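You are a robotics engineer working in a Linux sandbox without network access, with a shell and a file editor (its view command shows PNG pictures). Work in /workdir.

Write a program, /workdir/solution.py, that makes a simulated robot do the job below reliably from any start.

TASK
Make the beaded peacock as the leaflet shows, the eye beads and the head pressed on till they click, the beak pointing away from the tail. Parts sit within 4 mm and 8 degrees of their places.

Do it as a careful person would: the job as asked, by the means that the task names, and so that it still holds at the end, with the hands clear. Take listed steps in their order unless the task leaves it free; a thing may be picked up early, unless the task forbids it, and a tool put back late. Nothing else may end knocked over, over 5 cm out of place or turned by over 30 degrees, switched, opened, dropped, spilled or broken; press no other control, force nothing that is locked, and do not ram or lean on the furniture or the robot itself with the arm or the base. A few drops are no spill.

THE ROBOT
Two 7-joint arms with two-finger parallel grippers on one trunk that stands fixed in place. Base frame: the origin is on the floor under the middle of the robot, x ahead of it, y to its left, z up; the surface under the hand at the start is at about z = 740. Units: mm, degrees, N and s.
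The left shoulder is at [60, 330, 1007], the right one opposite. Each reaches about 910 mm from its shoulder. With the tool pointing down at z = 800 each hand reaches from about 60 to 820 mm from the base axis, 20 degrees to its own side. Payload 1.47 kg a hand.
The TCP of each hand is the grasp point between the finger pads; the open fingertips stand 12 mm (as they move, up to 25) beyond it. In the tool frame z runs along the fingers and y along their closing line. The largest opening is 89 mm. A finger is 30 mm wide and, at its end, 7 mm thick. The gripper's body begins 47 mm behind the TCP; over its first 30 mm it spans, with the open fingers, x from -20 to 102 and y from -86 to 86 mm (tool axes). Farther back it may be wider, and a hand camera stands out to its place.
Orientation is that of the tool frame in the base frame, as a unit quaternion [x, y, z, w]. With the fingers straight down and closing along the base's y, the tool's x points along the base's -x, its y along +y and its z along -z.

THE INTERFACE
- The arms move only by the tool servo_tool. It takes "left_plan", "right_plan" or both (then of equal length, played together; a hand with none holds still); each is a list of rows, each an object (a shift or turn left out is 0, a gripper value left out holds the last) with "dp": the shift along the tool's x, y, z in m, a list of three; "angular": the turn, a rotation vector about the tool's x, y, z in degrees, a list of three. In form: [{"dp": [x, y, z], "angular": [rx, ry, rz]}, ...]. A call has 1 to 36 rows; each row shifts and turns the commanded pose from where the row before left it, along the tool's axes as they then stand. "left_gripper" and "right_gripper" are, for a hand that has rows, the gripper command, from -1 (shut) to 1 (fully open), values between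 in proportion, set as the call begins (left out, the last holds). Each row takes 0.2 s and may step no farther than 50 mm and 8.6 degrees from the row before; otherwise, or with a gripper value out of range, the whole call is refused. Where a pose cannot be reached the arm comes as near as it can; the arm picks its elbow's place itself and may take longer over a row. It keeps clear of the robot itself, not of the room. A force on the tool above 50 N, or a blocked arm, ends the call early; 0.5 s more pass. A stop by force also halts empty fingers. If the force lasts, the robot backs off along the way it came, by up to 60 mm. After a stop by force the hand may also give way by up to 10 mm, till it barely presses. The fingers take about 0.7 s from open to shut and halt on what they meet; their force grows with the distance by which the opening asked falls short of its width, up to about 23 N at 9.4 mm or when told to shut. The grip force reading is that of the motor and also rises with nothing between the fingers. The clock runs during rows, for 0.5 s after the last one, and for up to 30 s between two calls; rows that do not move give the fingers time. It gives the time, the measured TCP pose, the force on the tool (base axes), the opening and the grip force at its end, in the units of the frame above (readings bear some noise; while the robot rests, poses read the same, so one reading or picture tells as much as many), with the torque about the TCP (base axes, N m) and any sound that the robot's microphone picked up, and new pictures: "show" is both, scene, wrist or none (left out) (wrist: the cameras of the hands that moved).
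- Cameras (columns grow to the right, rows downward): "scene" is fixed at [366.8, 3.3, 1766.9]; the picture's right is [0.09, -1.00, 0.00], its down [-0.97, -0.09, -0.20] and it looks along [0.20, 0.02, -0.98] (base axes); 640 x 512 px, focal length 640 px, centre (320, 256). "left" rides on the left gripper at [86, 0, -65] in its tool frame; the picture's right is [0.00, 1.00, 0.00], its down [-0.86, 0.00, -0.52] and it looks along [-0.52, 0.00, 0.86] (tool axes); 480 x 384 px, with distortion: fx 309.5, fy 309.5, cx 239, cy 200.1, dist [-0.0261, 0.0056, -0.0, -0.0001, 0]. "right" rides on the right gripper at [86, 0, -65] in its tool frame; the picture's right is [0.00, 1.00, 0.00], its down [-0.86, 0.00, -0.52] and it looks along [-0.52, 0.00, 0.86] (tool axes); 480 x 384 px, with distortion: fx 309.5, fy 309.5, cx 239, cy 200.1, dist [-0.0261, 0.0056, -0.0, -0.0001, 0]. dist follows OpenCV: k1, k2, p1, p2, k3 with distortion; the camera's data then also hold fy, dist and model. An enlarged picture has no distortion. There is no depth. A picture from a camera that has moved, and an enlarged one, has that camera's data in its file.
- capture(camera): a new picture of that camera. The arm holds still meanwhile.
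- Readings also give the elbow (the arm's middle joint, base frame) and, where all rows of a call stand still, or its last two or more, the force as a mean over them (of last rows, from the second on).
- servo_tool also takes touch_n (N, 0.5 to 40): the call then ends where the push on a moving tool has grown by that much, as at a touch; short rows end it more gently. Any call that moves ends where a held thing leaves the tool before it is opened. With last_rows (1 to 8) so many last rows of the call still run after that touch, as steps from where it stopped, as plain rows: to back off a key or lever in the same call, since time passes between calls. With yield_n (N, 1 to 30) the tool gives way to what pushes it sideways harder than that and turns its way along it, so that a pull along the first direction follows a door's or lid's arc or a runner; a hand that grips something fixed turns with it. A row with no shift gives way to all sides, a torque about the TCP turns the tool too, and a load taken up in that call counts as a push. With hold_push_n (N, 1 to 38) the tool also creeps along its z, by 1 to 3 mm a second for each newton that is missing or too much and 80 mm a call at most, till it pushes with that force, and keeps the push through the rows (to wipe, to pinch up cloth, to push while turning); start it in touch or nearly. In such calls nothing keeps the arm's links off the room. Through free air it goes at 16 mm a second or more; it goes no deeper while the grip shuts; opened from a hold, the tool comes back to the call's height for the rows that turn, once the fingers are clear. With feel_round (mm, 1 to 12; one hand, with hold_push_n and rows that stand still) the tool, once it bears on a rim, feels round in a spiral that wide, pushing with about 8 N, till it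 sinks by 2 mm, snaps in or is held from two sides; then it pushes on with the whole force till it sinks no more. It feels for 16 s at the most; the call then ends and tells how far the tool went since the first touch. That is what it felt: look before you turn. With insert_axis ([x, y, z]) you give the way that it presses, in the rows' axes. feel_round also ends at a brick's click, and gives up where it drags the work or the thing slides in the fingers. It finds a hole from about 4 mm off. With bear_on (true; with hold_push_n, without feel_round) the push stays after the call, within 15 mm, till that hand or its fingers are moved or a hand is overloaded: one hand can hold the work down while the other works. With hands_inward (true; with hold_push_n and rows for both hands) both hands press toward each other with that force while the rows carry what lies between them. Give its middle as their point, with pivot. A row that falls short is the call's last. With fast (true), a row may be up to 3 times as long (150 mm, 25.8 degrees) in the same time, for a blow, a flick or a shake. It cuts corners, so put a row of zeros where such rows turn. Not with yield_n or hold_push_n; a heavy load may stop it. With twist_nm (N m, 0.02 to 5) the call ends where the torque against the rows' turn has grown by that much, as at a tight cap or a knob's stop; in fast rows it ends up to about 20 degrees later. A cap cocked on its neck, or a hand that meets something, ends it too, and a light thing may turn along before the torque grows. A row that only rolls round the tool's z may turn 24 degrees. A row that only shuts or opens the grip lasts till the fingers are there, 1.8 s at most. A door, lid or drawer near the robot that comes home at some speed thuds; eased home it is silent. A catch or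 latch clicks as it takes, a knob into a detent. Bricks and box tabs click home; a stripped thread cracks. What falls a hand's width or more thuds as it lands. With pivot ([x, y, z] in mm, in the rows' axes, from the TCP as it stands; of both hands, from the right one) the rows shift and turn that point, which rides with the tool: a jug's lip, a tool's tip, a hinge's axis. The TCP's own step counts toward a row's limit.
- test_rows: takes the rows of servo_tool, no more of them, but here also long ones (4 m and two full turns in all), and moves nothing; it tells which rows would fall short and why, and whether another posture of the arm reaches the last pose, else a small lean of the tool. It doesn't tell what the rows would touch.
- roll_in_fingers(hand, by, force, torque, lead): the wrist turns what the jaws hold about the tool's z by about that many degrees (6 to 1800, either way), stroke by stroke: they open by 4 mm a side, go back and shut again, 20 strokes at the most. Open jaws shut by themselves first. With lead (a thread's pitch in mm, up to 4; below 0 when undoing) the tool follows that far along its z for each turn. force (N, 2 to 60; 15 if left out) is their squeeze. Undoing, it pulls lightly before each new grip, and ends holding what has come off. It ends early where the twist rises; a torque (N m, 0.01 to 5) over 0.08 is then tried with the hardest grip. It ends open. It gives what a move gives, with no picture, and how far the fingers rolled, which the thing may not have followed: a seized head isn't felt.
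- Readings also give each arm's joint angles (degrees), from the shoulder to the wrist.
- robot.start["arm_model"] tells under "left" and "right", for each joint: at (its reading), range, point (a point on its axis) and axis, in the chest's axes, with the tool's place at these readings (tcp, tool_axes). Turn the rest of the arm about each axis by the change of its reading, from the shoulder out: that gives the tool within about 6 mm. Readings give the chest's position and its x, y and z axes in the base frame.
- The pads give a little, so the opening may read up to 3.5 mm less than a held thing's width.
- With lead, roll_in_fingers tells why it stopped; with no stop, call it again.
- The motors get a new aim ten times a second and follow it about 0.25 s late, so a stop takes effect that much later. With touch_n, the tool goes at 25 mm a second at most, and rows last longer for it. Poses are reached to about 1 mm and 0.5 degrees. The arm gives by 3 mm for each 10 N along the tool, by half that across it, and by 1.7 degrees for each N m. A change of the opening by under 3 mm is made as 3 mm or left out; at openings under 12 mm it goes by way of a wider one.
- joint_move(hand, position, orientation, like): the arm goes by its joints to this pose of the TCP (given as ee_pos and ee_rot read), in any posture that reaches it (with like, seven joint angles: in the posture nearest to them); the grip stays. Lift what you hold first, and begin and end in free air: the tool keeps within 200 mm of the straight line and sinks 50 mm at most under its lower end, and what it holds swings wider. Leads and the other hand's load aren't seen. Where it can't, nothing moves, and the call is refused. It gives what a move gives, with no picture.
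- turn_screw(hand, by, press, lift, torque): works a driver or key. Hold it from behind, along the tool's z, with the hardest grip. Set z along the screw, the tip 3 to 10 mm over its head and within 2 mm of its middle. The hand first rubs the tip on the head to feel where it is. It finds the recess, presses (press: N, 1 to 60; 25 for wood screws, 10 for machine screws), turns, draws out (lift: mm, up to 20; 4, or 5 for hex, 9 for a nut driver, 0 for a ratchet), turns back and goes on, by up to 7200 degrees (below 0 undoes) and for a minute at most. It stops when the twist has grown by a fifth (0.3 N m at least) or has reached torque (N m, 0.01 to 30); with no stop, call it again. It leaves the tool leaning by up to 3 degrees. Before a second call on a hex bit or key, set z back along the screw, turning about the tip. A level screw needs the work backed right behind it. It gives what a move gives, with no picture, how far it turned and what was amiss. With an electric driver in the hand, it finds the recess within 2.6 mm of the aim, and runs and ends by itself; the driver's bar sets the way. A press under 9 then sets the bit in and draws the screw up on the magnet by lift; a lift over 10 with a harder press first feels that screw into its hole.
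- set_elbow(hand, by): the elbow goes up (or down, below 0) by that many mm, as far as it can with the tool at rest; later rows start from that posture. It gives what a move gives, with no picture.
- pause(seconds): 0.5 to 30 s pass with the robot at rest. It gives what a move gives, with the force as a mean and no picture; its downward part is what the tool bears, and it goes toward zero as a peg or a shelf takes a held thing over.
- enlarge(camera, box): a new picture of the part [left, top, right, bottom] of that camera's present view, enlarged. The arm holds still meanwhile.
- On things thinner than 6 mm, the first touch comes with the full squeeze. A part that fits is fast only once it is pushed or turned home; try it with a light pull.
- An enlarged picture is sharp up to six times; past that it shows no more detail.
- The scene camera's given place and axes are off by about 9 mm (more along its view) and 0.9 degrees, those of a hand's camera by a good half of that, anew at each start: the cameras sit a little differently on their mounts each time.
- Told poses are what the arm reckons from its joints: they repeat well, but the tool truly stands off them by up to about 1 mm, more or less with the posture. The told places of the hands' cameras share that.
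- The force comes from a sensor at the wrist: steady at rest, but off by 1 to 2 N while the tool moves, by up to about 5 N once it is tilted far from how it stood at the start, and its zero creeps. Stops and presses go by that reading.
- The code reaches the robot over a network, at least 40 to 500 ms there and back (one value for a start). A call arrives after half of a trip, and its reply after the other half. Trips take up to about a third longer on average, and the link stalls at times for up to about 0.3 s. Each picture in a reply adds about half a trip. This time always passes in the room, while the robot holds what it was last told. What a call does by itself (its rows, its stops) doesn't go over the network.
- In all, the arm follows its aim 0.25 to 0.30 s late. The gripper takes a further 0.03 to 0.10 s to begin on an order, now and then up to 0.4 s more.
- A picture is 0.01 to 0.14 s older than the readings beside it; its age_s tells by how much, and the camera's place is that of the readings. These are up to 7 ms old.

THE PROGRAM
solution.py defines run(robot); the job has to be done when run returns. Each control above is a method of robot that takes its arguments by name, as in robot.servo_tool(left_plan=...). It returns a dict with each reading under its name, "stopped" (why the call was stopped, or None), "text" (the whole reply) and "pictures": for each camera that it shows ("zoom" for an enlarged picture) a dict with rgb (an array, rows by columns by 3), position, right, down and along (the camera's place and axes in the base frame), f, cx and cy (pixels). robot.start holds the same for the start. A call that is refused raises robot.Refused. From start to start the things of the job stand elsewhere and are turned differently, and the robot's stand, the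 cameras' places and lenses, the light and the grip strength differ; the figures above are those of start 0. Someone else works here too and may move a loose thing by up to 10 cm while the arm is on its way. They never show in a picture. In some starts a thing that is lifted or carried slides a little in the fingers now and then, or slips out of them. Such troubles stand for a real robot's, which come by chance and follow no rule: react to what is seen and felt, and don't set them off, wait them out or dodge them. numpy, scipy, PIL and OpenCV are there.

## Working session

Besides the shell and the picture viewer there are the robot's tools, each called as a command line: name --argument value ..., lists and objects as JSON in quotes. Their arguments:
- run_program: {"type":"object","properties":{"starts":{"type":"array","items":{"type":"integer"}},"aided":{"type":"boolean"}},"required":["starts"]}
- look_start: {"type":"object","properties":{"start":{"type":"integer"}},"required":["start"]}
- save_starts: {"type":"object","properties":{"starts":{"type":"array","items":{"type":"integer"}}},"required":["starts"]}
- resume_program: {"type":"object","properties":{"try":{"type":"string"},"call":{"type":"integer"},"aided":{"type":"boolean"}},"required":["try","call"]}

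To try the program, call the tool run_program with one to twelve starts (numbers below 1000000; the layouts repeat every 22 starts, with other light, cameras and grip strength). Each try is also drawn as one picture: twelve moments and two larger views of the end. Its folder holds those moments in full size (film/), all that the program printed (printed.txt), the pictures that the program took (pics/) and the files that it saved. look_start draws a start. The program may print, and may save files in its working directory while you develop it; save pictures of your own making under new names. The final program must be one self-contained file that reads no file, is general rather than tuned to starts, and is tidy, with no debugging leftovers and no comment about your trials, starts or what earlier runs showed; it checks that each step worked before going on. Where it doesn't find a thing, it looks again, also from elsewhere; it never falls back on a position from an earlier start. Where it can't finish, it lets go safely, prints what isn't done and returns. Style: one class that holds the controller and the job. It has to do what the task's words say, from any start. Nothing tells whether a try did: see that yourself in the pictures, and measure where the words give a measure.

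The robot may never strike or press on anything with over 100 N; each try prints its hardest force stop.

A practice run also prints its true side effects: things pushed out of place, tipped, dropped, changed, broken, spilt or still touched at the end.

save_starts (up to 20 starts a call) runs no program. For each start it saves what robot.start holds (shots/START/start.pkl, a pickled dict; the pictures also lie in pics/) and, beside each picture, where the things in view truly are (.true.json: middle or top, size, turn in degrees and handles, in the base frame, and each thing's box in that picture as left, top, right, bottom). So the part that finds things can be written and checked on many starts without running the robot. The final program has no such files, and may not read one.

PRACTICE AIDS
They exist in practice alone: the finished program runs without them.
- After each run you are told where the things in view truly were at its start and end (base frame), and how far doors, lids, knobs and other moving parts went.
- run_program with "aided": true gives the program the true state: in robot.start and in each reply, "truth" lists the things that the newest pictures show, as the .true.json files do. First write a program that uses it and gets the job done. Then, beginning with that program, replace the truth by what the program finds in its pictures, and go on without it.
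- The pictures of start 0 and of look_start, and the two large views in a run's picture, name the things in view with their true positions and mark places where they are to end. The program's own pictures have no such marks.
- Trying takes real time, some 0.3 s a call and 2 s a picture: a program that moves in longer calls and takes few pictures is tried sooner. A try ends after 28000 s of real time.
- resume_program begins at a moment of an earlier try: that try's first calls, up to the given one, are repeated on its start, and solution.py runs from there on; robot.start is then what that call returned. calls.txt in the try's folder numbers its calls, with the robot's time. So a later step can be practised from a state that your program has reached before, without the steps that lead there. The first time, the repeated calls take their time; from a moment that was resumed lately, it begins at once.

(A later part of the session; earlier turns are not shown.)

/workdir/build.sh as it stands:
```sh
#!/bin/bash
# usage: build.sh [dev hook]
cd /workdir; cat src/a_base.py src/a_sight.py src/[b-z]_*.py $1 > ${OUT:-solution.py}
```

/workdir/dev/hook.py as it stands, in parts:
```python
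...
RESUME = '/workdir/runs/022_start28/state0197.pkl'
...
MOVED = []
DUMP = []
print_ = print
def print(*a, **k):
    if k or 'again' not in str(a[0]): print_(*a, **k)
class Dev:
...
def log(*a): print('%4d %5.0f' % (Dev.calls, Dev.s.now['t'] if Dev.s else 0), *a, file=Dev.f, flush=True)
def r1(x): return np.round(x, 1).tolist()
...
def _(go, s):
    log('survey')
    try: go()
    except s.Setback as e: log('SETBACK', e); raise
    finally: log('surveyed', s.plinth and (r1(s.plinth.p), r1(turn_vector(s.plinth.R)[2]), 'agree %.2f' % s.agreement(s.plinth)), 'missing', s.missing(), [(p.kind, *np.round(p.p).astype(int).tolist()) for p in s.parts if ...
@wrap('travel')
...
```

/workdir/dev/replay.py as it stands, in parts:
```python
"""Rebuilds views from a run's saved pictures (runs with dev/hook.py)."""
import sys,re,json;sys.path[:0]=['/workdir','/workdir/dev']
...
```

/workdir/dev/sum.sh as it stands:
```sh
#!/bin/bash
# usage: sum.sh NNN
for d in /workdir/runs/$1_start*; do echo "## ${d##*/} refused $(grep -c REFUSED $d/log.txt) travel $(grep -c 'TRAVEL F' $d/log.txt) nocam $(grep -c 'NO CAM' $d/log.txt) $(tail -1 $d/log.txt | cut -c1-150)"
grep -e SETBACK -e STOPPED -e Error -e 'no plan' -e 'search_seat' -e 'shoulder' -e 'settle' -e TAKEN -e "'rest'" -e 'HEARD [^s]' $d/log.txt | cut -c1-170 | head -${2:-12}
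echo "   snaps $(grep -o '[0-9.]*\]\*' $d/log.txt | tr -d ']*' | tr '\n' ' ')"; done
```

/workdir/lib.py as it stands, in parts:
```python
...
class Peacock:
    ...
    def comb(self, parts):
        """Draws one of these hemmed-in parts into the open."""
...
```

View /workdir/runs/023_start28/film.png

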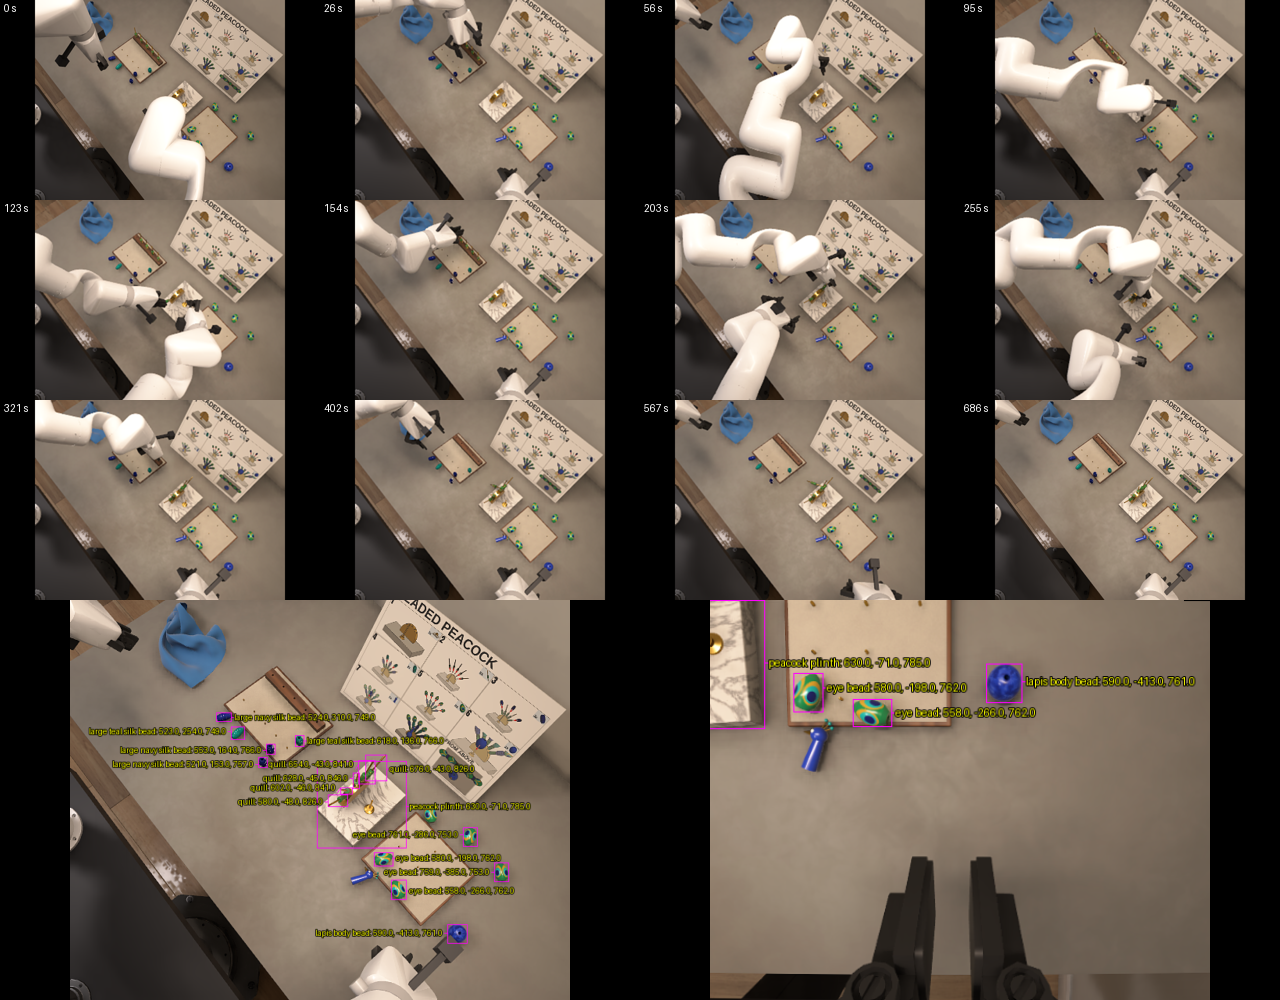

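```bash
cd /workdir && ls runs/023_start28/*.pkl; sed -n 312,324p runs/023_start28/calls.txt; wc -l runs/023_start28/calls.txt; cat src/e_move.py
```

```text
runs/023_start28/state0197.pkl
runs/023_start28/state0228.pkl
runs/023_start28/state0258.pkl
runs/023_start28/state0265.pkl
runs/023_start28/state0298.pkl
runs/023_start28/state0320.pkl
312 619.6 s joint_move
313 622.4 s joint_move
314 624.2 s servo_tool
315 625.5 s servo_tool
316 627.3 s servo_tool
317 628.9 s servo_tool
318 630.4 s servo_tool
319 630.5 s enlarge
320 636.3 s servo_tool
321 639.3 s joint_move
322 641.3 s joint_move
323 642.9 s joint_move
324 643.0 s enlarge
349 runs/023_start28/calls.txt

    # ---------------------------------------------------------------- motion

    def pose(self, hand):
        return np.array(self.now[hand + "_ee_pos"], float), Rotation.from_quat(self.now[hand + "_ee_rot"]).as_matrix()

    def joints(self, hand):
        return np.array(self.now[hand + "_joint angles"], float)

    def opening(self, hand):
        return self.now[hand + "_opening"]

    def force(self, hand):
        return np.array(self.now[hand + "_wrist_force"], float)

    def note(self, hand, reply, p, R):
        """Takes in a reply. Rows count from the commanded pose, which a stop or a shortfall resets."""
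        self.now = reply
        self.heard += str(reply.get("heard") or "")
        at, axes = self.pose(hand)
        slack = 2.5 + 0.4 * length(self.force(hand))
        kept = not reply["stopped"] and length(at - p) < slack and length(turn_vector(axes @ R.T)) < slack / 2
        self.aim[hand] = (p, R) if kept else (at, axes)
        return kept

    def follow(self, hand, points, turns, opening=None, **options):
        """Moves the tool through a row of poses; tells whether it got to the last."""
        start, axes = self.aim[hand]
        before = np.vstack([axes[None], turns[:-1]]).transpose(0, 2, 1)
        shifts, swings = apply(before, np.diff(points, axis=0, prepend=[start])) / 1000, turn_vector(before @ turns)
        options[hand + "_plan"] = [{"dp": dp.tolist(), "angular": swing.tolist()} for dp, swing in zip(shifts, swings)]
        if opening is not None:
            options[hand + "_gripper"] = float(np.clip(opening / 44.5 - 1, -1, 1))
        try:
            return self.note(hand, self.robot.servo_tool(**options), points[-1], turns[-1])
        except self.robot.Refused:
            return False

    def glide(self, hand, p, R=None, step=40.0, **options):
        """Moves the tool in a straight line, by about `step` a row."""
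        start, axes = self.aim[hand]
        swing = turn_vector(axes.T @ (axes if R is None else R))
        count = int(np.clip(np.ceil(max(length(p - start) / step, length(swing) / 7)), 1, 36))
        shares = np.arange(1, count + 1)[:, None] / count
        return self.follow(hand, start + shares * (p - start), axes @ turn(shares * swing), **options)

    def shift(self, hand, by, **options):
        return self.glide(hand, self.aim[hand][0] + by, **options)

    def steer(self, hand, p, R, **options):
        """Glides so that the measured pose, not the commanded one, ends at (p, R)."""
        (at, axes), (aim, aim_axes) = self.pose(hand), self.aim[hand]
        return self.glide(hand, aim + p - at, R @ axes.T @ aim_axes, **options)

    def set_opening(self, hand, opening):
        """Opens or shuts the fingers and waits till they stand."""
        for _ in range(4):
            before = self.opening(hand)
            self.follow(hand, *(np.array([value] * 4) for value in self.aim[hand]), opening=opening)
            if (abs(self.opening(hand) - opening) < 2 or abs(self.opening(hand) - before) < 1
                    or self.now[hand + "_gripper_force"] > 15):
                break

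    def surroundings(self, hand):
        """The obstacles for a moving arm, the other arm and its load among them."""
        world, other = self.obstacles(), OTHER[hand]
        balls = [world.balls, self.arm_balls(other, self.joints(other)[None])[0], placed(HAND_BALLS, *self.pose(other))]
        if self.held[other]:
            balls.append(placed(FILLING[self.held[other].kind], *self.carried(other)))
        world.balls = np.vstack(balls)
        return world

    def carried(self, hand):
        """The pose of the part in a hand."""
        (p, R), (offset, axes) = self.pose(hand), self.held[hand].grip
        return p + R @ offset, R @ axes

    def freedom(self, hand, world, q, p, R):
        """The least gap between the world and the arm, its gripper and its load, along a path."""
        gap = np.minimum(self.clearance(world, p, R, self.opening(hand)),
                         self.ball_clearance(world, self.arm_balls(hand, q)) + 15)
        load = self.held[hand]
        if load:
            gap = np.minimum(gap, self.ball_clearance(world, placed(placed(FILLING[load.kind], *load.grip), p, R)))
        return gap

    def exits(self, hand, world, q, p, R):
        """Points in the open that the tool reaches from p in a free, straight line."""
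        inward = unit((self.arms[hand].points[0] - p) * [1, 1, 0])
        ways = [Z, -R[:, 2], unit(Z + 0.7 * inward), unit(Z - R[:, 2])]
        if self.held[hand]:
            ways.append(R @ self.held[hand].grip[1][:, 2])
        distances = np.r_[0:40:8, 40:200:20]
        found = {}
        for way in ways:
            points, axes = p + np.outer(distances, way), np.tile(R, (len(distances), 1, 1))
            angles, strain = self.inverse(hand, points, axes, q)
            gap = self.freedom(hand, world, angles, points, axes)
            free = np.cumprod((gap > min(gap[0] - 0.5, 4)) & (np.isfinite(strain) | (distances == 0)))
            clear = np.flatnonzero(free & (gap > OPEN_AIR))
            for i in clear[[0, len(clear) // 3, -1]] if len(clear) else []:
                found[tuple(points[i].round())] = Record(distance=distances[i], p=points[i], q=angles[i])
        return list(found.values())

    def swing_is_free(self, hand, world, start, end):
        """Whether the straight way between two postures stays in the open, or at least makes for it."""
        q = np.linspace(start, end, int(abs(end - start).max() / 3) + 8)
        p, R = self.forward(hand, q)[:2]
        gap = self.freedom(hand, world, q, p, R)
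        return (gap > np.minimum(OPEN_AIR - 6, gap[0] - 1 + 0.2 * length(p - p[0]))).all()

    def detours(self, hand, start, end):
        """Postures to go by on the way between two others: home, and places above and short of the straight way."""
        q = start + np.repeat([0.5, 0.25, 0.75, 0, 1], 6)[:, None] * (end - start)
        p, R = self.forward(hand, q)[:2]
        inward = unit((self.arms[hand].points[0] - p) * [1, 1, 0])
        up, back = np.tile([(70, 0), (70, 80), (0, 120), (150, 0), (150, 120), (80, 200)], (5, 1)).T[..., None]
        q, strain = self.inverse(hand, p + up * Z + back * inward, R, q)
        return [*q[np.isfinite(strain)], self.arms[hand].home.q]

    def swing(self, hand, q):
        """Goes straight by the joints to a posture, in stages so short that the arm keeps to that way."""
        start = self.joints(hand)
        stages = np.linspace(start, q, int(abs(q - start).max() / 70) + 2)
        for last, stage in zip(stages, stages[1:]):
            p, R = self.forward(hand, np.linspace(last, stage, 37)[1:])[:2]
            try:
                reply = self.robot.joint_move(hand=hand, position=p[-1].tolist(), like=stage.tolist(),
                                              orientation=Rotation.from_matrix(R[-1]).as_quat().tolist())
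                there = self.note(hand, reply, p[-1], R[-1])
            except self.robot.Refused:
                there = self.follow(hand, p, R)
            if not there:
                return False
        return True

    def travel(self, hand, p, R, q):
        """Brings the tool to a pose: straight out into the open, across by the joints, and straight in."""
        world, here = self.surroundings(hand), self.joints(hand)
        outs = self.exits(hand, world, here, *self.aim[hand]) or [Record(distance=0, q=here)]
        pairs = sorted(((out, into) for out in outs for into in self.exits(hand, world, q, p, R)),
                       key=lambda pair: pair[0].distance + pair[1].distance)
        routes = [(out, [], into) for out, into in pairs[:40]]
        routes += [(out, [via], into) for out, into in pairs[::max(1, len(pairs) // 3)]
                   for via in self.detours(hand, out.q, into.q)]
        for out, vias, into in routes:
            stops = [out.q, *vias, into.q]
            if all(self.swing_is_free(hand, world, a, b) for a, b in zip(stops, stops[1:])):
                return ((not out.distance or self.glide(hand, out.p))
                        and all(self.swing(hand, stop) for stop in stops[1:])
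                        and (not into.distance or self.glide(hand, p, R, step=5, touch_n=8)))
        return False

    def go_home(self, hand):
        home = self.arms[hand].home
        return length(self.pose(hand)[0] - home.p) < 5 or self.travel(hand, home.p, home.R, home.q)

    def clear_hands(self, hands=HANDS):
        """Brings hands home. Where one is hemmed in, the other gives way, and then it feels its way up."""
        for attempt in range(4):
            stuck = [hand for hand in hands if not self.go_home(hand)]
            if not stuck:
                return
            self.go_home(OTHER[stuck[0]])
            if attempt:
                self.shift(stuck[0], 30 * Z - 15 * self.pose(stuck[0])[1][:, 2], step=5, touch_n=6)

    # ---------------------------------------------------------------- placing the cameras

    def camera(self, hand, p, R):
        """The place and axes (right, down, along) of a hand's camera at a tool pose."""
        place, axes = self.mounts[hand]
        return p + R @ place, R @ axes

    def bring_camera(self, hand, target, distances, cost_of, slopes=(20, 35, 50, 65, 80), keep_clear=()):
        """Points the hand's camera at the target from the free place whose `cost_of` is least."""
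        ways = np.array([turn(Z, float(a)) @ turn(Y, 90.0 - slope) @ Z for slope in slopes
                         for a in range(0, 360, 15 if slope < 60 else 30)])
        eyes = np.vstack([target + d * ways for d in distances])
        cost = cost_of(eyes) + np.where(length(eyes - self.arms[hand].points[0]) < 860, 0, np.inf)
        order = np.argsort(cost)[:np.isfinite(cost).sum()]
        world, rolls = self.surroundings(hand), np.arange(0, 360, 45.0)
        world.balls = np.vstack([world.balls, *keep_clear])
        place, axes = self.mounts[hand]
        options = []
        for first in range(0, len(order), 60):
            batch = order[first:first + 60]
            if len(options) > 8 and cost[batch[0]] > min(option[0] for option in options) - 0.7:
                break
            R = (frame(target - eyes[batch], Y)[:, None] @ turn(Z, rolls) @ turn(X, -4.0) @ axes.T).reshape(-1, 3, 3)
            p, price = np.repeat(eyes[batch], len(rolls), 0) - R @ place, np.repeat(cost[batch], len(rolls))
            keep = (R[:, 2, 2] < 0.1) & (self.ball_clearance(world, placed(HAND_BALLS, p, R)) > 0)
            if keep.any():
                p, R, price = p[keep], R[keep], price[keep]
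                q, strain = self.inverse(hand, p, R)
                price += strain + abs(q - self.joints(hand)).max(1) / 150
                free = np.isfinite(price) & (self.freedom(hand, world, q, p, R) > OPEN_AIR + 3)
                options += zip(price[free], p[free], R[free], q[free])
        options.sort(key=lambda option: option[0])
        return any(self.travel(hand, *option[1:]) for option in options[:18:3])
```

```bash
cd /workdir && python3 - <<'E'
import re
s=open('dev/hook.py').read()
s=re.sub(r"^RESUME = .*","RESUME = '/workdir/runs/023_start28/state0320.pkl'",s,flags=re.M)
s=s.replace("DUMP = []\n","DUMP = []\nROLL = [('quill', 2)] * 2\n",1)
s=s.replace("""    try: go()
    except s.Setback as e: log('SETBACK', kind, slot, e); raise
""","""    try:
        if (kind, slot) in ROLL:
            ROLL.remove((kind, slot)); s.raking_combs = lambda *a: []
            Dev.trace = lambda h, r, k: log(r1(r[h + '_ee_pos']), r1(r[h + '_wrist_force']), r['stopped'])
            try: s.comb([p for p in s.parts if (p.kind, p.state) == (kind, 'loose')])
            finally: del s.raking_combs; Dev.trace = None
        go()
    except s.Setback as e: log('SETBACK', kind, slot, e); raise
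""")
open('dev/hook.py','w').write(s)
E
./build.sh dev/hook.py && python3 -c "import solution"
```

```text
(no output)
```

resume_program --try "023_start28" --call 319

```text
start 28: the program ran to its end; ended at 825 s after 98 calls; force stops 0; side effects: none; picture: runs/024_start28/film.png
truly, at the start (base frame, mm): peacock plinth middle [630.0, -71.0, 785.0], turned 3.0 degrees; quill middle [681.0, 315.0, 799.0], turned 90.0 degrees; large navy silk bead middle [524.0, 310.0, 749.0], turned -106.0 degrees; quill middle [682.0, 273.0, 799.0], turned 90.0 degrees; large teal silk bead middle [523.0, 254.0, 749.0], turned -98.0 degrees; quill middle [682.0, 231.0, 799.0], turned 90.0 degrees; large navy silk bead middle [521.0, 153.0, 757.0], turned -180.0 degrees; quill middle [682.0, 189.0, 799.0], turned 90.0 degrees; large teal silk bead middle [620.0, 136.0, 766.0], turned 45.0 degrees; quill middle [682.0, 147.0, 799.0], turned 90.0 degrees; large navy silk bead middle [555.0, 164.0, 766.0], turned 81.0 degrees; lapis body bead middle [590.0, -413.0, 761.0], turned 2.0 degrees; eye bead middle [761.0, -286.0, 753.0], turned -153.0 degrees; eye bead middle [580.0, -198.0, 762.0], turned 9.0 degrees; eye bead middle [759.0, -385.0, 753.0], turned 138.0 degrees; eye bead middle [558.0, -266.0, 762.0], turned 76.0 degrees
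truly, at the end (base frame, mm): peacock plinth middle [630.0, -71.0, 785.0], turned 3.0 degrees; quill middle [580.0, -48.0, 826.0], turned -7.0 degrees; large navy silk bead middle [524.0, 310.0, 749.0], turned -106.0 degrees; quill middle [676.0, -43.0, 826.0], turned 81.0 degrees; large teal silk bead middle [523.0, 254.0, 749.0], turned -98.0 degrees; quill middle [602.0, -46.0, 841.0], turned -73.0 degrees; large navy silk bead middle [521.0, 153.0, 757.0], turned -180.0 degrees; quill middle [654.0, -43.0, 841.0], turned 101.0 degrees; large teal silk bead middle [618.0, 136.0, 766.0], turned 46.0 degrees; quill middle [628.0, -45.0, 846.0], turned -122.0 degrees; large navy silk bead middle [553.0, 164.0, 766.0], turned 81.0 degrees; lapis body bead middle [590.0, -413.0, 761.0], turned 2.0 degrees; eye bead middle [761.0, -286.0, 753.0], turned -153.0 degrees; eye bead middle [580.0, -198.0, 762.0], turned 9.0 degrees; eye bead middle [759.0, -385.0, 753.0], turned 138.0 degrees; eye bead middle [558.0, -266.0, 762.0], turned 76.0 degrees
Not done: navy 1, navy 5, navy 3, teal 2, teal 4, eye 1, eye 5, eye 2, eye 4, eye 3, body, head
```

```bash
cd /workdir && cut -c1-260 runs/024_start28/log.txt | sed 's/missing.*//'
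```

```text
 320   630 comb plan quill [437.9, -1.3, 745.9] ('right', 'cost -4.9', 'draw', [29.4, 30.0, -0.0], 'off', [1.6, -15.5, 33.5], 'lean 0', 'open 0') cpu 0
 321   630 [430.3, -360.1, 1030.2] [0.2, 0.2, 0.0] None
 324   639 check quill moved [-0.7, 0.8, -0.2] agree 0.92 of 180 o001
 325   639 [438.1, -16.8, 829.8] [-0.2, -0.3, -0.2] None
 326   640 STOPPED servo_tool stopped in row 29 (right hand): the force on the tool changed by as much as was asked; the commanded pose now lies on the row's line, as far along as the tool got
 326   640 [438.6, -16.5, 776.1] [-0.2, -0.2, 0.2] stopped in row 29 (right hand): the force on the tool changed by as much as was asked; the commanded pose now lies on the row's line, as far along as the tool got
 327   647 [469.1, 14.4, 776.2] [0.3, 0.3, 4.8] None
 328   652 [467.7, 12.8, 823.0] [-0.1, -0.3, -0.5] None
 328   653 SETBACK quill 2 the quill had to be drawn into the open
 328   653 survey
 351   687 feathers 0.56/191 0.60/157 0.74/192 0.72/209
 351   687 surveyed ([629.6, -70.5, 740.4], 3.1, 'agree 0.91') 
 351   687 comb plan quill [455.5, 15.1, 746.7] ('right', 'cost -4.9', 'draw', [29.3, 30.1, -0.0], 'off', [1.6, -15.5, 33.5], 'lean 0', 'open 0') cpu 0
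 352   687 [627.0, -80.8, 951.2] [-0.1, -0.5, -0.5] None
 353   698 [627.2, -79.9, 981.7] [-0.3, -0.6, -0.6] None
 356   704 [457.1, -0.7, 830.3] [-0.1, -0.4, -0.2] None
 357   706 check quill moved [0.3, -0.3, -0.3] agree 0.85 of 187 o002
 358   706 [457.3, -0.9, 829.3] [-0.2, -0.5, -0.3] None
 359   707 STOPPED servo_tool stopped in row 29 (right hand): the force on the tool changed by as much as was asked; the commanded pose now lies on the row's line, as far along as the tool got
 359   707 [457.8, -0.4, 776.1] [-0.2, -0.5, 0.1] stopped in row 29 (right hand): the force on the tool changed by as much as was asked; the commanded pose now lies on the row's line, as far along as the tool got
 360   714 [488.2, 31.5, 776.2] [-0.7, 1.0, 4.9] None
 361   718 [486.9, 29.4, 822.9] [-0.3, -0.4, -0.6] None
 361   720 SETBACK quill 2 the quill had to be drawn into the open
 361   720 survey
 384   755 feathers 0.54/193 0.58/158 0.77/192 0.74/219
 384   755 surveyed ([629.8, -70.7, 740.4], 3.1, 'agree 0.90') 
 384   755 == plan quill 2 right cost 5.9 [471.4, 30.9, 745.9] up 0.00 slant 90 h 26 w 4.0 gc 2.5 None cpu 4
 388   774 check quill moved [-0.2, 0.0, -0.1] agree 0.75 of 157 o003
 391   780 took opening 4.0 of 4.0 grip 24.8
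 403   804 search_fingers 0.58 against 0.58 [-1.2, 0.0, -0.3] 
 403   804 sight grip [2.3, -0.1, -0.8] [-0.1, 0.6, 0.1] mouth [-0.4, -0.5, 0.1] plinth [-0.4, -0.4, 0.1] doubt 0.28 [([17, 34, 42, 60], [26, 73, 76, 88]), ([0, 240, 303, 270], [2, 262, 356, 312])] o004
 406   807 STOPPED servo_tool stopped in row 7 (right hand): the force on the tool changed by as much as was asked; the commanded pose now lies on the row's line, as far along as the tool got
 408   811 thread True opening 4.0 [-0.3 0.2 26.1] F[-0.0 -0.0 0.3] | [-0.3 0.3 2.0] F[-0.2 -0.1 0.6] | [-0.2 0.4 2.0] F[0.8 -0.8 4.1] | [-0.0 0.1 1.9] F[0.1 -0.2 5.2]
 410   813 push_home True opening 4.0 [-0.2 0.3 2.0] F[-0.0 -0.0 2.4] | [-0.1 -0.2 2.0] F[-1.8 2.5 -1.1]
 414   816 confirm [0.1, 0.1, 1.5] tilt 0.2  [80, 86] [125, 117] o005
 418   825 end cpu 39 MB 810 [('navy', 0), ('navy', 4), ('navy', 2), ('teal', 1), ('teal', 3), ('eye', 0), ('eye', 4), ('eye', 1), ('eye', 3), ('eye', 2), ('body', None), ('head', None)]
```

```bash
cd /workdir && python3 - <<'E'
import re
s=open('dev/hook.py').read()
def setv(k,v):
    global s
    s=re.sub(r"^%s = .*"%k,"%s = %s"%(k,v),s,flags=re.M)
setv('RESUME','None');setv('STOP_AT','None');setv('ROLL','[]')
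setv('MOVED',"[('quill', 4), ('navy', 2), ('eye', 1), ('head', None)]")
setv('DUMP',"[('teal', 1), ('eye', 3), ('body', None), ('quill', 3)]")
open('dev/hook.py','w').write(s)
E
./build.sh dev/hook.py && python3 -c "import solution"
```

```text
(no output)
```

run_program --starts '[45,46,48,53,57,65]'

```text
start 45: the program ran to its end; ended at 2035 s after 1029 calls; force stops 0; side effects: none; picture: runs/025_start45/film.png
truly, at the start (base frame, mm): peacock plinth middle [616.0, -7.0, 785.0], turned -64.0 degrees; quill middle [681.0, 315.0, 799.0], turned 90.0 degrees; large navy silk bead middle [652.0, 127.0, 766.0], turned -81.0 degrees; quill middle [682.0, 273.0, 799.0], turned 90.0 degrees; large teal silk bead middle [727.0, 306.0, 757.0], turned 62.0 degrees; quill middle [682.0, 231.0, 799.0], turned 90.0 degrees; large navy silk bead middle [651.0, 257.0, 766.0], turned 28.0 degrees; quill middle [682.0, 189.0, 799.0], turned 90.0 degrees; large teal silk bead middle [566.0, 140.0, 766.0], turned -13.0 degrees; quill middle [682.0, 147.0, 799.0], turned 90.0 degrees; large navy silk bead middle [605.0, 195.0, 766.0], turned 54.0 degrees; lapis body bead middle [538.0, -411.0, 761.0], turned 149.0 degrees; eye bead middle [657.0, -229.0, 762.0], turned 21.0 degrees; eye bead middle [738.0, -242.0, 753.0], turned -13.0 degrees; eye bead middle [638.0, -309.0, 762.0], turned 51.0 degrees; eye bead middle [596.0, -197.0, 762.0], turned -59.0 degrees
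truly, at the end (base frame, mm): peacock plinth middle [616.0, -7.0, 785.0], turned -64.0 degrees; quill middle [617.0, 48.0, 826.0], turned 95.0 degrees; large navy silk bead middle [668.0, -51.0, 839.0], turned -137.0 degrees; quill middle [661.0, -38.0, 826.0], turned 37.0 degrees; large teal silk bead middle [655.0, -27.0, 858.0], turned 7.0 degrees; quill middle [627.0, 28.0, 841.0], turned -140.0 degrees; large navy silk bead middle [639.0, 5.0, 865.0], turned -36.0 degrees; quill middle [639.0, 5.0, 846.0], turned 152.0 degrees; large teal silk bead middle [623.0, 35.0, 858.0], turned -72.0 degrees; quill middle [651.0, -19.0, 841.0], turned 40.0 degrees; large navy silk bead middle [611.0, 60.0, 839.0], turned -1.0 degrees; lapis body bead middle [595.0, -18.0, 797.0], turned 88.0 degrees; eye bead middle [680.0, -75.0, 866.0], turned 101.0 degrees; eye bead middle [638.0, 6.0, 904.0], turned -54.0 degrees; eye bead middle [598.0, 85.0, 866.0], turned -65.0 degrees; eye bead middle [661.0, -40.0, 894.0], turned 149.0 degrees
The peacock is complete.

start 46: the program ran to its end; ended at 1697 s after 1011 calls; force stops 0; side effects: none; picture: runs/025_start46/film.png
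truly, at the start (base frame, mm): peacock plinth middle [551.0, -46.0, 785.0], turned -142.0 degrees; quill middle [631.0, 315.0, 799.0], turned 90.0 degrees; large navy silk bead middle [583.0, 339.0, 766.0], turned -146.0 degrees; quill middle [632.0, 273.0, 799.0], turned 90.0 degrees; large teal silk bead middle [712.0, 272.0, 757.0], turned 101.0 degrees; quill middle [632.0, 231.0, 799.0], turned 90.0 degrees; large navy silk bead middle [591.0, 183.0, 766.0], turned -178.0 degrees; quill middle [632.0, 189.0, 799.0], turned 90.0 degrees; large teal silk bead middle [559.0, 123.0, 766.0], turned 131.0 degrees; quill middle [632.0, 147.0, 799.0], turned 90.0 degrees; large navy silk bead middle [462.0, 167.0, 757.0], turned 139.0 degrees; lapis body bead middle [503.0, -326.0, 770.0], turned -50.0 degrees; eye bead middle [696.0, -210.0, 753.0], turned 72.0 degrees; eye bead middle [470.0, -277.0, 753.0], turned -137.0 degrees; eye bead middle [623.0, -340.0, 762.0], turned -47.0 degrees; eye bead middle [577.0, -200.0, 769.0], turned 90.0 degrees
truly, at the end (base frame, mm): peacock plinth middle [490.0, -30.0, 785.0], turned -142.0 degrees; quill middle [545.0, -21.0, 826.0], turned 117.0 degrees; large navy silk bead middle [456.0, -87.0, 839.0], turned 144.0 degrees; quill middle [468.0, -79.0, 826.0], turned -41.0 degrees; large teal silk bead middle [478.0, -71.0, 858.0], turned -102.0 degrees; quill middle [526.0, -33.0, 841.0], turned 143.0 degrees; large navy silk bead middle [507.0, -47.0, 865.0], turned -140.0 degrees; quill middle [506.0, -49.0, 846.0], turned -156.0 degrees; large teal silk bead middle [532.0, -27.0, 858.0], turned 179.0 degrees; quill middle [485.0, -66.0, 841.0], turned -38.0 degrees; large navy silk bead middle [556.0, -13.0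, 839.0], turned -12.0 degrees; lapis body bead middle [476.0, -11.0, 797.0], turned -158.0 degrees; eye bead middle [544.0, -17.0, 894.0], turned -131.0 degrees; eye bead middle [466.0, -80.0, 894.0], turned -66.0 degrees; eye bead middle [578.0, 3.0, 866.0], turned -170.0 degrees; eye bead middle [434.0, -104.0, 866.0], turned 93.0 degrees
The peacock is complete.

start 48: the program ran to its end; ended at 1984 s after 1100 calls; force stops 0; side effects: none; picture: runs/025_start48/film.png
truly, at the start (base frame, mm): peacock plinth middle [593.0, -47.0, 785.0], turned -90.0 degrees; quill middle [682.0, 265.0, 799.0], turned 90.0 degrees; large navy silk bead middle [590.0, 264.0, 766.0], turned 90.0 degrees; quill middle [682.0, 223.0, 799.0], turned 90.0 degrees; large teal silk bead middle [533.0, 140.0, 757.0], turned -40.0 degrees; quill middle [682.0, 181.0, 799.0], turned 90.0 degrees; large navy silk bead middle [749.0, 254.0, 757.0], turned -38.0 degrees; quill middle [682.0, 139.0, 799.0], turned 90.0 degrees; large teal silk bead middle [711.0, 60.0, 757.0], turned -35.0 degrees; quill middle [682.0, 97.0, 799.0], turned 90.0 degrees; large navy silk bead middle [765.0, 127.0, 757.0], turned -65.0 degrees; lapis body bead middle [529.0, -376.0, 761.0], turned -147.0 degrees; eye bead middle [741.0, -261.0, 753.0], turned -128.0 degrees; eye bead middle [702.0, -358.0, 762.0], turned 9.0 degrees; eye bead middle [750.0, -353.0, 753.0], turned -84.0 degrees; eye bead middle [581.0, -298.0, 762.0], turned 59.0 degrees
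truly, at the end (base frame, mm): peacock plinth middle [593.0, -47.0, 785.0], turned -90.0 degrees; quill middle [620.0, 1.0, 826.0], turned -170.0 degrees; large navy silk bead middle [620.0, 16.0, 839.0], turned 163.0 degrees; quill middle [618.0, -95.0, 826.0], turned 9.0 degrees; large teal silk bead middle [617.0, -12.0, 858.0], turned -131.0 degrees; quill middle [618.0, -20.0, 841.0], turned -166.0 degrees; large navy silk bead middle [617.0, -109.0, 839.0], turned -46.0 degrees; quill middle [618.0, -46.0, 846.0], turned -171.0 degrees; large teal silk bead middle [618.0, -82.0, 858.0], turned -60.0 degrees; quill middle [619.0, -73.0, 841.0], turned 13.0 degrees; large navy silk bead middle [617.0, -46.0, 865.0], turned -119.0 degrees; lapis body bead middle [569.0, -47.0, 797.0], turned 87.0 degrees; eye bead middle [616.0, 3.0, 894.0], turned -66.0 degrees; eye bead middle [618.0, -97.0, 894.0], turned 149.0 degrees; eye bead middle [617.0, -45.0, 904.0], turned 22.0 degrees; eye bead middle [620.0, 43.0, 866.0], turned -59.0 degrees
The peacock is complete.

start 53: the program ran to its end; ended at 1615 s after 941 calls; force stops 0; side effects: none; picture: runs/025_start53/film.png
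truly, at the start (base frame, mm): peacock plinth middle [657.0, -17.0, 785.0], turned 170.0 degrees; quill middle [681.0, 315.0, 799.0], turned 90.0 degrees; large navy silk bead middle [594.0, 362.0, 749.0], turned -9.0 degrees; quill middle [682.0, 273.0, 799.0], turned 90.0 degrees; large teal silk bead middle [624.0, 290.0, 766.0], turned 165.0 degrees; quill middle [682.0, 231.0, 799.0], turned 90.0 degrees; large navy silk bead middle [524.0, 194.0, 757.0], turned -167.0 degrees; quill middle [682.0, 189.0, 799.0], turned 90.0 degrees; large teal silk bead middle [508.0, 93.0, 757.0], turned -66.0 degrees; quill middle [682.0, 147.0, 799.0], turned 90.0 degrees; large navy silk bead middle [725.0, 166.0, 757.0], turned 137.0 degrees; lapis body bead middle [566.0, -405.0, 761.0], turned -27.0 degrees; eye bead middle [624.0, -334.0, 762.0], turned -22.0 degrees; eye bead middle [759.0, -325.0, 753.0], turned 34.0 degrees; eye bead middle [764.0, -264.0, 753.0], turned -97.0 degrees; eye bead middle [543.0, -294.0, 762.0], turned 45.0 degrees
truly, at the end (base frame, mm): peacock plinth middle [657.0, -17.0, 785.0], turned 170.0 degrees; quill middle [701.0, -51.0, 826.0], turned 149.0 degrees; large navy silk bead middle [652.0, -42.0, 865.0], turned 92.0 degrees; quill middle [606.0, -34.0, 826.0], turned -90.0 degrees; large teal silk bead middle [688.0, -48.0, 858.0], turned 152.0 degrees; quill middle [679.0, -47.0, 841.0], turned 94.0 degrees; large navy silk bead middle [715.0, -53.0, 839.0], turned 139.0 degrees; quill middle [652.0, -42.0, 846.0], turned 53.0 degrees; large teal silk bead middle [619.0, -36.0, 858.0], turned 68.0 degrees; quill middle [627.0, -38.0, 841.0], turned 154.0 degrees; large navy silk bead middle [592.0, -31.0, 839.0], turned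 -52.0 degrees; lapis body bead middle [662.0, 7.0, 797.0], turned 90.0 degrees; eye bead middle [565.0, -25.0, 866.0], turned -90.0 degrees; eye bead middle [604.0, -33.0, 894.0], turned 28.0 degrees; eye bead middle [703.0, -50.0, 894.0], turned 163.0 degrees; eye bead middle [742.0, -57.0, 866.0], turned -180.0 degrees
The peacock is complete.

start 57: the program ran to its end; ended at 2054 s after 1131 calls; force stops 0; side effects: none; picture: runs/025_start57/film.png
truly, at the start (base frame, mm): peacock plinth middle [580.0, 35.0, 785.0], turned 47.0 degrees; quill middle [631.0, 365.0, 799.0], turned 90.0 degrees; large navy silk bead middle [510.0, 383.0, 766.0], turned 55.0 degrees; quill middle [631.0, 323.0, 799.0], turned 90.0 degrees; large teal silk bead middle [677.0, 241.0, 757.0], turned 44.0 degrees; quill middle [631.0, 281.0, 799.0], turned 90.0 degrees; large navy silk bead middle [469.0, 236.0, 757.0], turned -54.0 degrees; quill middle [632.0, 239.0, 799.0], turned 90.0 degrees; large teal silk bead middle [540.0, 196.0, 766.0], turned 90.0 degrees; quill middle [632.0, 197.0, 799.0], turned 90.0 degrees; large navy silk bead middle [464.0, 347.0, 757.0], turned 151.0 degrees; lapis body bead middle [549.0, -298.0, 770.0], turned -5.0 degrees; eye bead middle [443.0, -122.0, 753.0], turned -29.0 degrees; eye bead middle [611.0, -149.0, 762.0], turned -62.0 degrees; eye bead middle [694.0, -165.0, 753.0], turned -37.0 degrees; eye bead middle [693.0, -236.0, 753.0], turned -89.0 degrees
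truly, at the end (base frame, mm): peacock plinth middle [653.0, 45.0, 785.0], turned 45.0 degrees; quill middle [635.0, 61.0, 846.0], turned -119.0 degrees; large navy silk bead middle [635.0, 60.0, 865.0], turned 162.0 degrees; quill middle [602.0, 28.0, 826.0], turned -54.0 degrees; large teal silk bead middle [658.0, 89.0, 858.0], turned -112.0 degrees; quill middle [669.0, 96.0, 826.0], turned 124.0 degrees; large navy silk bead middle [680.0, 106.0, 839.0], turned 105.0 degrees; quill middle [616.0, 44.0, 841.0], turned -31.0 degrees; large teal silk bead middle [611.0, 38.0, 858.0], turned 76.0 degrees; quill middle [653.0, 83.0, 841.0], turned 93.0 degrees; large navy silk bead middle [592.0, 17.0, 839.0], turned 15.0 degrees; lapis body bead middle [670.0, 28.0, 797.0], turned -130.0 degrees; eye bead middle [573.0, -3.0, 866.0], turned -73.0 degrees; eye bead middle [600.0, 26.0, 894.0], turned 107.0 degrees; eye bead middle [700.0, 125.0, 866.0], turned -147.0 degrees; eye bead middle [668.0, 100.0, 894.0], turned -125.0 degrees
The peacock is complete.

start 65: the program ran to its end; ended at 2018 s after 1032 calls; force stops 0; side effects: none; picture: runs/025_start65/film.png
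truly, at the start (base frame, mm): peacock plinth middle [637.0, 141.0, 785.0], turned -21.0 degrees; quill middle [751.0, 469.0, 799.0], turned 86.0 degrees; large navy silk bead middle [582.0, 497.0, 757.0], turned -66.0 degrees; quill middle [747.0, 427.0, 799.0], turned 86.0 degrees; large teal silk bead middle [581.0, 424.0, 757.0], turned 136.0 degrees; quill middle [744.0, 385.0, 799.0], turned 86.0 degrees; large navy silk bead middle [652.0, 361.0, 766.0], turned 86.0 degrees; quill middle [741.0, 343.0, 799.0], turned 86.0 degrees; large teal silk bead middle [582.0, 294.0, 757.0], turned 17.0 degrees; quill middle [738.0, 301.0, 799.0], turned 86.0 degrees; large navy silk bead middle [697.0, 341.0, 766.0], turned 14.0 degrees; lapis body bead middle [646.0, -260.0, 761.0], turned 32.0 degrees; eye bead middle [695.0, -185.0, 762.0], turned 164.0 degrees; eye bead middle [805.0, -74.0, 753.0], turned 34.0 degrees; eye bead middle [578.0, -132.0, 753.0], turned 123.0 degrees; eye bead middle [805.0, -145.0, 753.0], turned 32.0 degrees
truly, at the end (base frame, mm): peacock plinth middle [637.0, 141.0, 785.0], turned -21.0 degrees; quill middle [671.0, 157.0, 841.0], turned 55.0 degrees; large navy silk bead middle [589.0, 190.0, 839.0], turned -118.0 degrees; quill middle [647.0, 164.0, 846.0], turned 174.0 degrees; large teal silk bead middle [679.0, 155.0, 858.0], turned 7.0 degrees; quill middle [621.0, 174.0, 841.0], turned 142.0 degrees; large navy silk bead middle [705.0, 144.0, 839.0], turned 165.0 degrees; quill middle [691.0, 149.0, 826.0], turned 59.0 degrees; large teal silk bead middle [613.0, 177.0, 858.0], turned -10.0 degrees; quill middle [602.0, 184.0, 826.0], turned -147.0 degrees; large navy silk bead middle [647.0, 163.0, 865.0], turned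 -1.0 degrees; lapis body bead middle [628.0, 118.0, 797.0], turned 94.0 degrees; eye bead middle [563.0, 201.0, 866.0], turned -91.0 degrees; eye bead middle [648.0, 162.0, 904.0], turned 159.0 degrees; eye bead middle [731.0, 135.0, 866.0], turned 161.0 degrees; eye bead middle [694.0, 150.0, 894.0], turned -132.0 degrees
The peacock is complete.
```

```bash
cd /workdir && cp -r src src_025 && dev/sum.sh 025 24 | cut -c1-150 | grep -v "forced move"
```

```text
## 025_start45 refused 1 travel 8 nocam 0 1029  2034 end cpu 318 MB 1098 []
 101   223 STOPPED servo_tool stopped in row 7 (left hand): the force on the tool changed by as much as was asked; the commanded pose now lies on the 
 219   462 STOPPED servo_tool stopped in row 18 (left hand): the force on the tool changed by as much as was asked; the commanded pose now lies on the
 222   472 SETBACK quill 3 the quill was set down as it came
 448   905 STOPPED servo_tool stopped in row 30 (left hand): the force on the tool changed by as much as was asked; the commanded pose now lies on the
 451   916 SETBACK teal 1 the teal was set down as it came
 626  1233 SETBACK eye 1 the eye needs another grasp
 710  1394 STOPPED servo_tool stopped in row 29 (right hand): the force on the tool changed by as much as was asked; the commanded pose now lies on th
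 713  1405 SETBACK eye 3 the eye was set down as it came
 741  1463 SETBACK eye 3 the eye needs another grasp
 753  1496 SETBACK eye 3 the hand did not get there
 770  1529 STOPPED servo_tool stopped in row 5 (right hand): the force on the tool changed by as much as was asked; the commanded pose now lies on the
 787  1549 == plan eye 2 right cost 13.8 [736.8, -243.3, 756.0] up -0.32 slant 105 h -3 w 27.2 gc 1.3 ('rest', [440.0, 0.0, 753.6], 'up 0.0') cpu 7
 805  1591 STOPPED servo_tool stopped in row 6 (right hand): the force on the tool changed by as much as was asked; the commanded pose now lies on the
 867  1703 STOPPED servo_tool stopped in row 28 (right hand): the force on the tool changed by as much as was asked; the commanded pose now lies on th
 870  1715 SETBACK body None the body was set down as it came
 923  1813 == plan head None right cost 12.4 [602.9, -248.5, 757.9] up -0.01 slant 60 h -4 w 15.4 gc 3.0 ('rest', [440.0, 0.0, 770.0], 'up 1.0') cpu 1
 943  1871 STOPPED servo_tool stopped in row 8 (right hand): the force on the tool changed by as much as was asked; the commanded pose now lies on the
 999  1987 STOPPED servo_tool stopped in row 3 (left hand): the force on the tool changed by as much as was asked; the commanded pose now lies on the 
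1000  1988 STOPPED servo_tool stopped in row 3 (left hand): the force on the tool changed by as much as was asked; the commanded pose now lies on the 
1002  1991 STOPPED servo_tool stopped in row 3 (left hand): the force on the tool changed by as much as was asked; the commanded pose now lies on the 
   snaps 13.6 16.4 14.9 16.9 16.9 9.0 
## 025_start46 refused 2 travel 5 nocam 0 1011  1696 end cpu 298 MB 1248 []
  61   111 SETBACK quill 0 the plinth is not where it was
 220   386 STOPPED servo_tool stopped in row 18 (left hand): the force on the tool changed by as much as was asked; the commanded pose now lies on the
 223   395 SETBACK quill 3 the quill was set down as it came
 270   487 STOPPED servo_tool stopped in row 7 (left hand): the force on the tool changed by as much as was asked; the commanded pose now lies on the 
 298   531 STOPPED servo_tool stopped in row 4 (right hand): the force on the tool changed by as much as was asked; the commanded pose now lies on the
 299   532 STOPPED servo_tool stopped in row 3 (right hand): the force on the tool changed by as much as was asked; the commanded pose now lies on the
 333   580 STOPPED servo_tool stopped in row 14 (left hand): the force on the tool changed by as much as was asked; the commanded pose now lies on the
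 449   763 STOPPED servo_tool stopped in row 29 (left hand): the force on the tool changed by as much as was asked; the commanded pose now lies on the
 452   773 SETBACK teal 1 the teal was set down as it came
 513   868 STOPPED servo_tool stopped in row 2 (left hand): the held thing left the tool; the commanded pose is now the measured one
 513   868 HEARD thud
 513   870 SETBACK teal 3 the teal has left the fingers
 514   870 STOPPED joint_move stopped (left hand): the held thing left the tool; the commanded pose is now the measured one
 537   904 == plan teal 3 left cost 13.6 [709.5, 276.3, 749.3] up 0.02 slant 90 h 0 w 18.5 gc 0.4 ('rest', [380.0, 80.0, 749.2], 'up 0.0') cpu 5
 552   938 STOPPED servo_tool stopped in row 7 (left hand): the force on the tool changed by as much as was asked; the commanded pose now lies on the 
 611  1036 search_fingers 0.69 against 0.59 [0.9, -0.0, 0.1] TAKEN
 654  1097 STOPPED servo_tool stopped in row 5 (right hand): the force on the tool changed by as much as was asked; the commanded pose now lies on the
 753  1246 STOPPED servo_tool stopped in row 29 (left hand): the force on the tool changed by as much as was asked; the commanded pose now lies on the
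 756  1257 SETBACK eye 3 the eye was set down as it came
 874  1453 STOPPED servo_tool stopped in row 28 (right hand): the force on the tool changed by as much as was asked; the commanded pose now lies on th
 877  1463 SETBACK body None the body was set down as it came
   snaps 15.7 21.2 14.9 14.9 15.6 7.0 
## 025_start48 refused 1 travel 7 nocam 1 1100  1984 end cpu 329 MB 1233 []
  94   198 search_fingers 0.52 against 0.44 [-5.9, 1.3, 0.1] TAKEN
  97   206 STOPPED servo_tool stopped in row 4 (left hand): the force on the tool changed by as much as was asked; the commanded pose now lies on the 
  98   207 STOPPED servo_tool stopped in row 2 (left hand): the force on the tool changed by as much as was asked; the commanded pose now lies on the 
 111   222 SETBACK quill 0 the quill does not sit right
 111   222 settle quill 0
 251   490 STOPPED servo_tool stopped in row 19 (left hand): the force on the tool changed by as much as was asked; the commanded pose now lies on the
 254   498 SETBACK quill 3 the quill was set down as it came
 334   656 STOPPED servo_tool stopped in row 4 (left hand): the force on the tool changed by as much as was asked; the commanded pose now lies on the 
 335   657 STOPPED servo_tool stopped in row 2 (left hand): the force on the tool changed by as much as was asked; the commanded pose now lies on the 
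 342   664 STOPPED servo_tool stopped in row 3 (left hand): the force on the tool changed by as much as was asked; the commanded pose now lies on the 
 343   666 STOPPED servo_tool stopped in row 3 (left hand): the force on the tool changed by as much as was asked; the commanded pose now lies on the 
 349   672 STOPPED servo_tool stopped in row 4 (left hand): the force on the tool changed by as much as was asked; the commanded pose now lies on the 
 350   673 STOPPED servo_tool stopped in row 3 (left hand): the force on the tool changed by as much as was asked; the commanded pose now lies on the 
 386   728 STOPPED servo_tool stopped in row 14 (left hand): the force on the tool changed by as much as was asked; the commanded pose now lies on the
 504   933 STOPPED servo_tool stopped in row 27 (left hand): the force on the tool changed by as much as was asked; the commanded pose now lies on the
 507   944 SETBACK teal 1 the teal was set down as it came
 750  1356 SETBACK eye 3 the eye is no longer there
 788  1431 STOPPED servo_tool stopped in row 29 (right hand): the force on the tool changed by as much as was asked; the commanded pose now lies on th
 791  1442 SETBACK eye 3 the eye was set down as it came
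 873  1592 search_fingers 0.60 against 0.51 [0.6, -0.4, -0.6] TAKEN
 913  1656 STOPPED servo_tool stopped in row 28 (right hand): the force on the tool changed by as much as was asked; the commanded pose now lies on th
   snaps 15.4 15.2 15.0 17.0 16.4 11.0 
## 025_start53 refused 0 travel 1 nocam 0  941  1615 end cpu 262 MB 1219 []
 181   328 STOPPED servo_tool stopped in row 12 (left hand): the force on the tool changed by as much as was asked; the commanded pose now lies on the
 184   335 SETBACK quill 3 the quill was set down as it came
 415   737 STOPPED servo_tool stopped in row 28 (left hand): the force on the tool changed by as much as was asked; the commanded pose now lies on the
 418   748 SETBACK teal 1 the teal was set down as it came
 671  1145 STOPPED servo_tool stopped in row 30 (right hand): the force on the tool changed by as much as was asked; the commanded pose now lies on th
 674  1156 SETBACK eye 3 the eye was set down as it came
 796  1356 STOPPED servo_tool stopped in row 28 (right hand): the force on the tool changed by as much as was asked; the commanded pose now lies on th
 799  1366 SETBACK body None the body was set down as it came
 912  1578 STOPPED servo_tool stopped in row 4 (right hand): the force on the tool changed by as much as was asked; the commanded pose now lies on the
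 913  1579 STOPPED servo_tool stopped in row 3 (right hand): the force on the tool changed by as much as was asked; the commanded pose now lies on the
 914  1580 STOPPED servo_tool stopped in row 2 (right hand): the force on the tool changed by as much as was asked; the commanded pose now lies on the
 916  1582 STOPPED servo_tool stopped in row 2 (right hand): the force on the tool changed by as much as was asked; the commanded pose now lies on the
   snaps 16.0 17.2 15.9 15.6 15.7 9.0 
## 025_start57 refused 2 travel 4 nocam 0 1131  2054 end cpu 319 MB 1236 []
  64   126 SETBACK quill 0 the plinth is not where it was
 137   268 STOPPED joint_move stopped (left hand): the held thing left the tool; the commanded pose is now the measured one
 137   268 HEARD thud
 165   324 SETBACK quill 4 the quill has left the fingers
 247   472 STOPPED servo_tool stopped in row 7 (left hand): the force on the tool changed by as much as was asked; the commanded pose now lies on the 
 275   524 STOPPED servo_tool stopped in row 18 (left hand): the force on the tool changed by as much as was asked; the commanded pose now lies on the
 278   533 SETBACK quill 3 the quill was set down as it came
 334   631 == plan quill 2 left cost 21.4 [530.5, 410.9, 746.6] up -0.18 slant 105 h -12 w 11.6 gc 5.1 ('rest', [440.0, 0.0, 745.7], 'up 0.0') cpu 6
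 352   668 STOPPED servo_tool stopped in row 7 (left hand): the force on the tool changed by as much as was asked; the commanded pose now lies on the 
 380   723 STOPPED servo_tool stopped in row 7 (right hand): the force on the tool changed by as much as was asked; the commanded pose now lies on the
 380   726 SETBACK quill 2 the quill has left the fingers
 383   730 STOPPED servo_tool stopped in row 1 (right hand): the held thing left the tool; the commanded pose is now the measured one
 419   799 search_seat quill 2 quill set 0.72
 544  1014 STOPPED servo_tool stopped in row 14 (left hand): the force on the tool changed by as much as was asked; the commanded pose now lies on the
 570  1059 STOPPED servo_tool stopped in row 29 (left hand): the force on the tool changed by as much as was asked; the commanded pose now lies on the
 573  1070 SETBACK teal 1 the teal was set down as it came
 685  1254 STOPPED servo_tool stopped in row 5 (left hand): the force on the tool changed by as much as was asked; the commanded pose now lies on the 
 829  1499 STOPPED servo_tool stopped in row 29 (right hand): the force on the tool changed by as much as was asked; the commanded pose now lies on th
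 832  1510 SETBACK eye 3 the eye was set down as it came
 964  1744 STOPPED servo_tool stopped in row 28 (right hand): the force on the tool changed by as much as was asked; the commanded pose now lies on th
 967  1755 SETBACK body None the body was set down as it came
   snaps 15.2 15.8 16.2 15.6 17.2 7.5 
## 025_start65 refused 2 travel 1 nocam 0 1032  2018 end cpu 289 MB 1158 []
  64   133 STOPPED servo_tool stopped in row 7 (left hand): the force on the tool changed by as much as was asked; the commanded pose now lies on the 
 175   359 STOPPED servo_tool stopped in row 22 (left hand): the force on the tool changed by as much as was asked; the commanded pose now lies on the
 178   370 SETBACK quill 3 the quill was set down as it came
 243   504 STOPPED servo_tool stopped in row 5 (left hand): the held thing left the tool; the commanded pose is now the measured one
 243   507 SETBACK quill 2 the quill has left the fingers
 291   606 STOPPED servo_tool stopped in row 4 (left hand): the force on the tool changed by as much as was asked; the commanded pose now lies on the 
 440   888 STOPPED servo_tool stopped in row 29 (left hand): the force on the tool changed by as much as was asked; the commanded pose now lies on the
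 443   901 SETBACK teal 1 the teal was set down as it came
 662  1298 search_fingers 0.73 against 0.58 [0.1, 0.1, 0.2] TAKEN
 698  1369 STOPPED servo_tool stopped in row 28 (right hand): the force on the tool changed by as much as was asked; the commanded pose now lies on th
 701  1381 SETBACK eye 3 the eye was set down as it came
 764  1492 == plan eye 2 right cost 14.0 [805.3, -74.3, 753.7] up -0.02 slant 105 h -3 w 27.2 gc 3.6 ('rest', [440.0, 0.0, 753.6], 'up 0.0') cpu 8
 779  1529 STOPPED servo_tool stopped in row 6 (right hand): the force on the tool changed by as much as was asked; the commanded pose now lies on the
 849  1661 STOPPED servo_tool stopped in row 28 (right hand): the force on the tool changed by as much as was asked; the commanded pose now lies on th
 852  1673 SETBACK body None the body was set down as it came
 899  1762 STOPPED servo_tool stopped in row 4 (right hand): the force on the tool changed by as much as was asked; the commanded pose now lies on the
 900  1763 STOPPED servo_tool stopped in row 9 (right hand): the force on the tool changed by as much as was asked; the commanded pose now lies on the
 901  1766 STOPPED servo_tool stopped in row 3 (right hand): the force on the tool changed by as much as was asked; the commanded pose now lies on the
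 903  1768 STOPPED servo_tool stopped in row 3 (right hand): the force on the tool changed by as much as was asked; the commanded pose now lies on the
 904  1770 STOPPED servo_tool stopped in row 3 (right hand): the force on the tool changed by as much as was asked; the commanded pose now lies on the
 905  1771 STOPPED servo_tool stopped in row 2 (right hand): the force on the tool changed by as much as was asked; the commanded pose now lies on the
   snaps 15.8 16.1 13.1 16.3 16.8 5.0 
```

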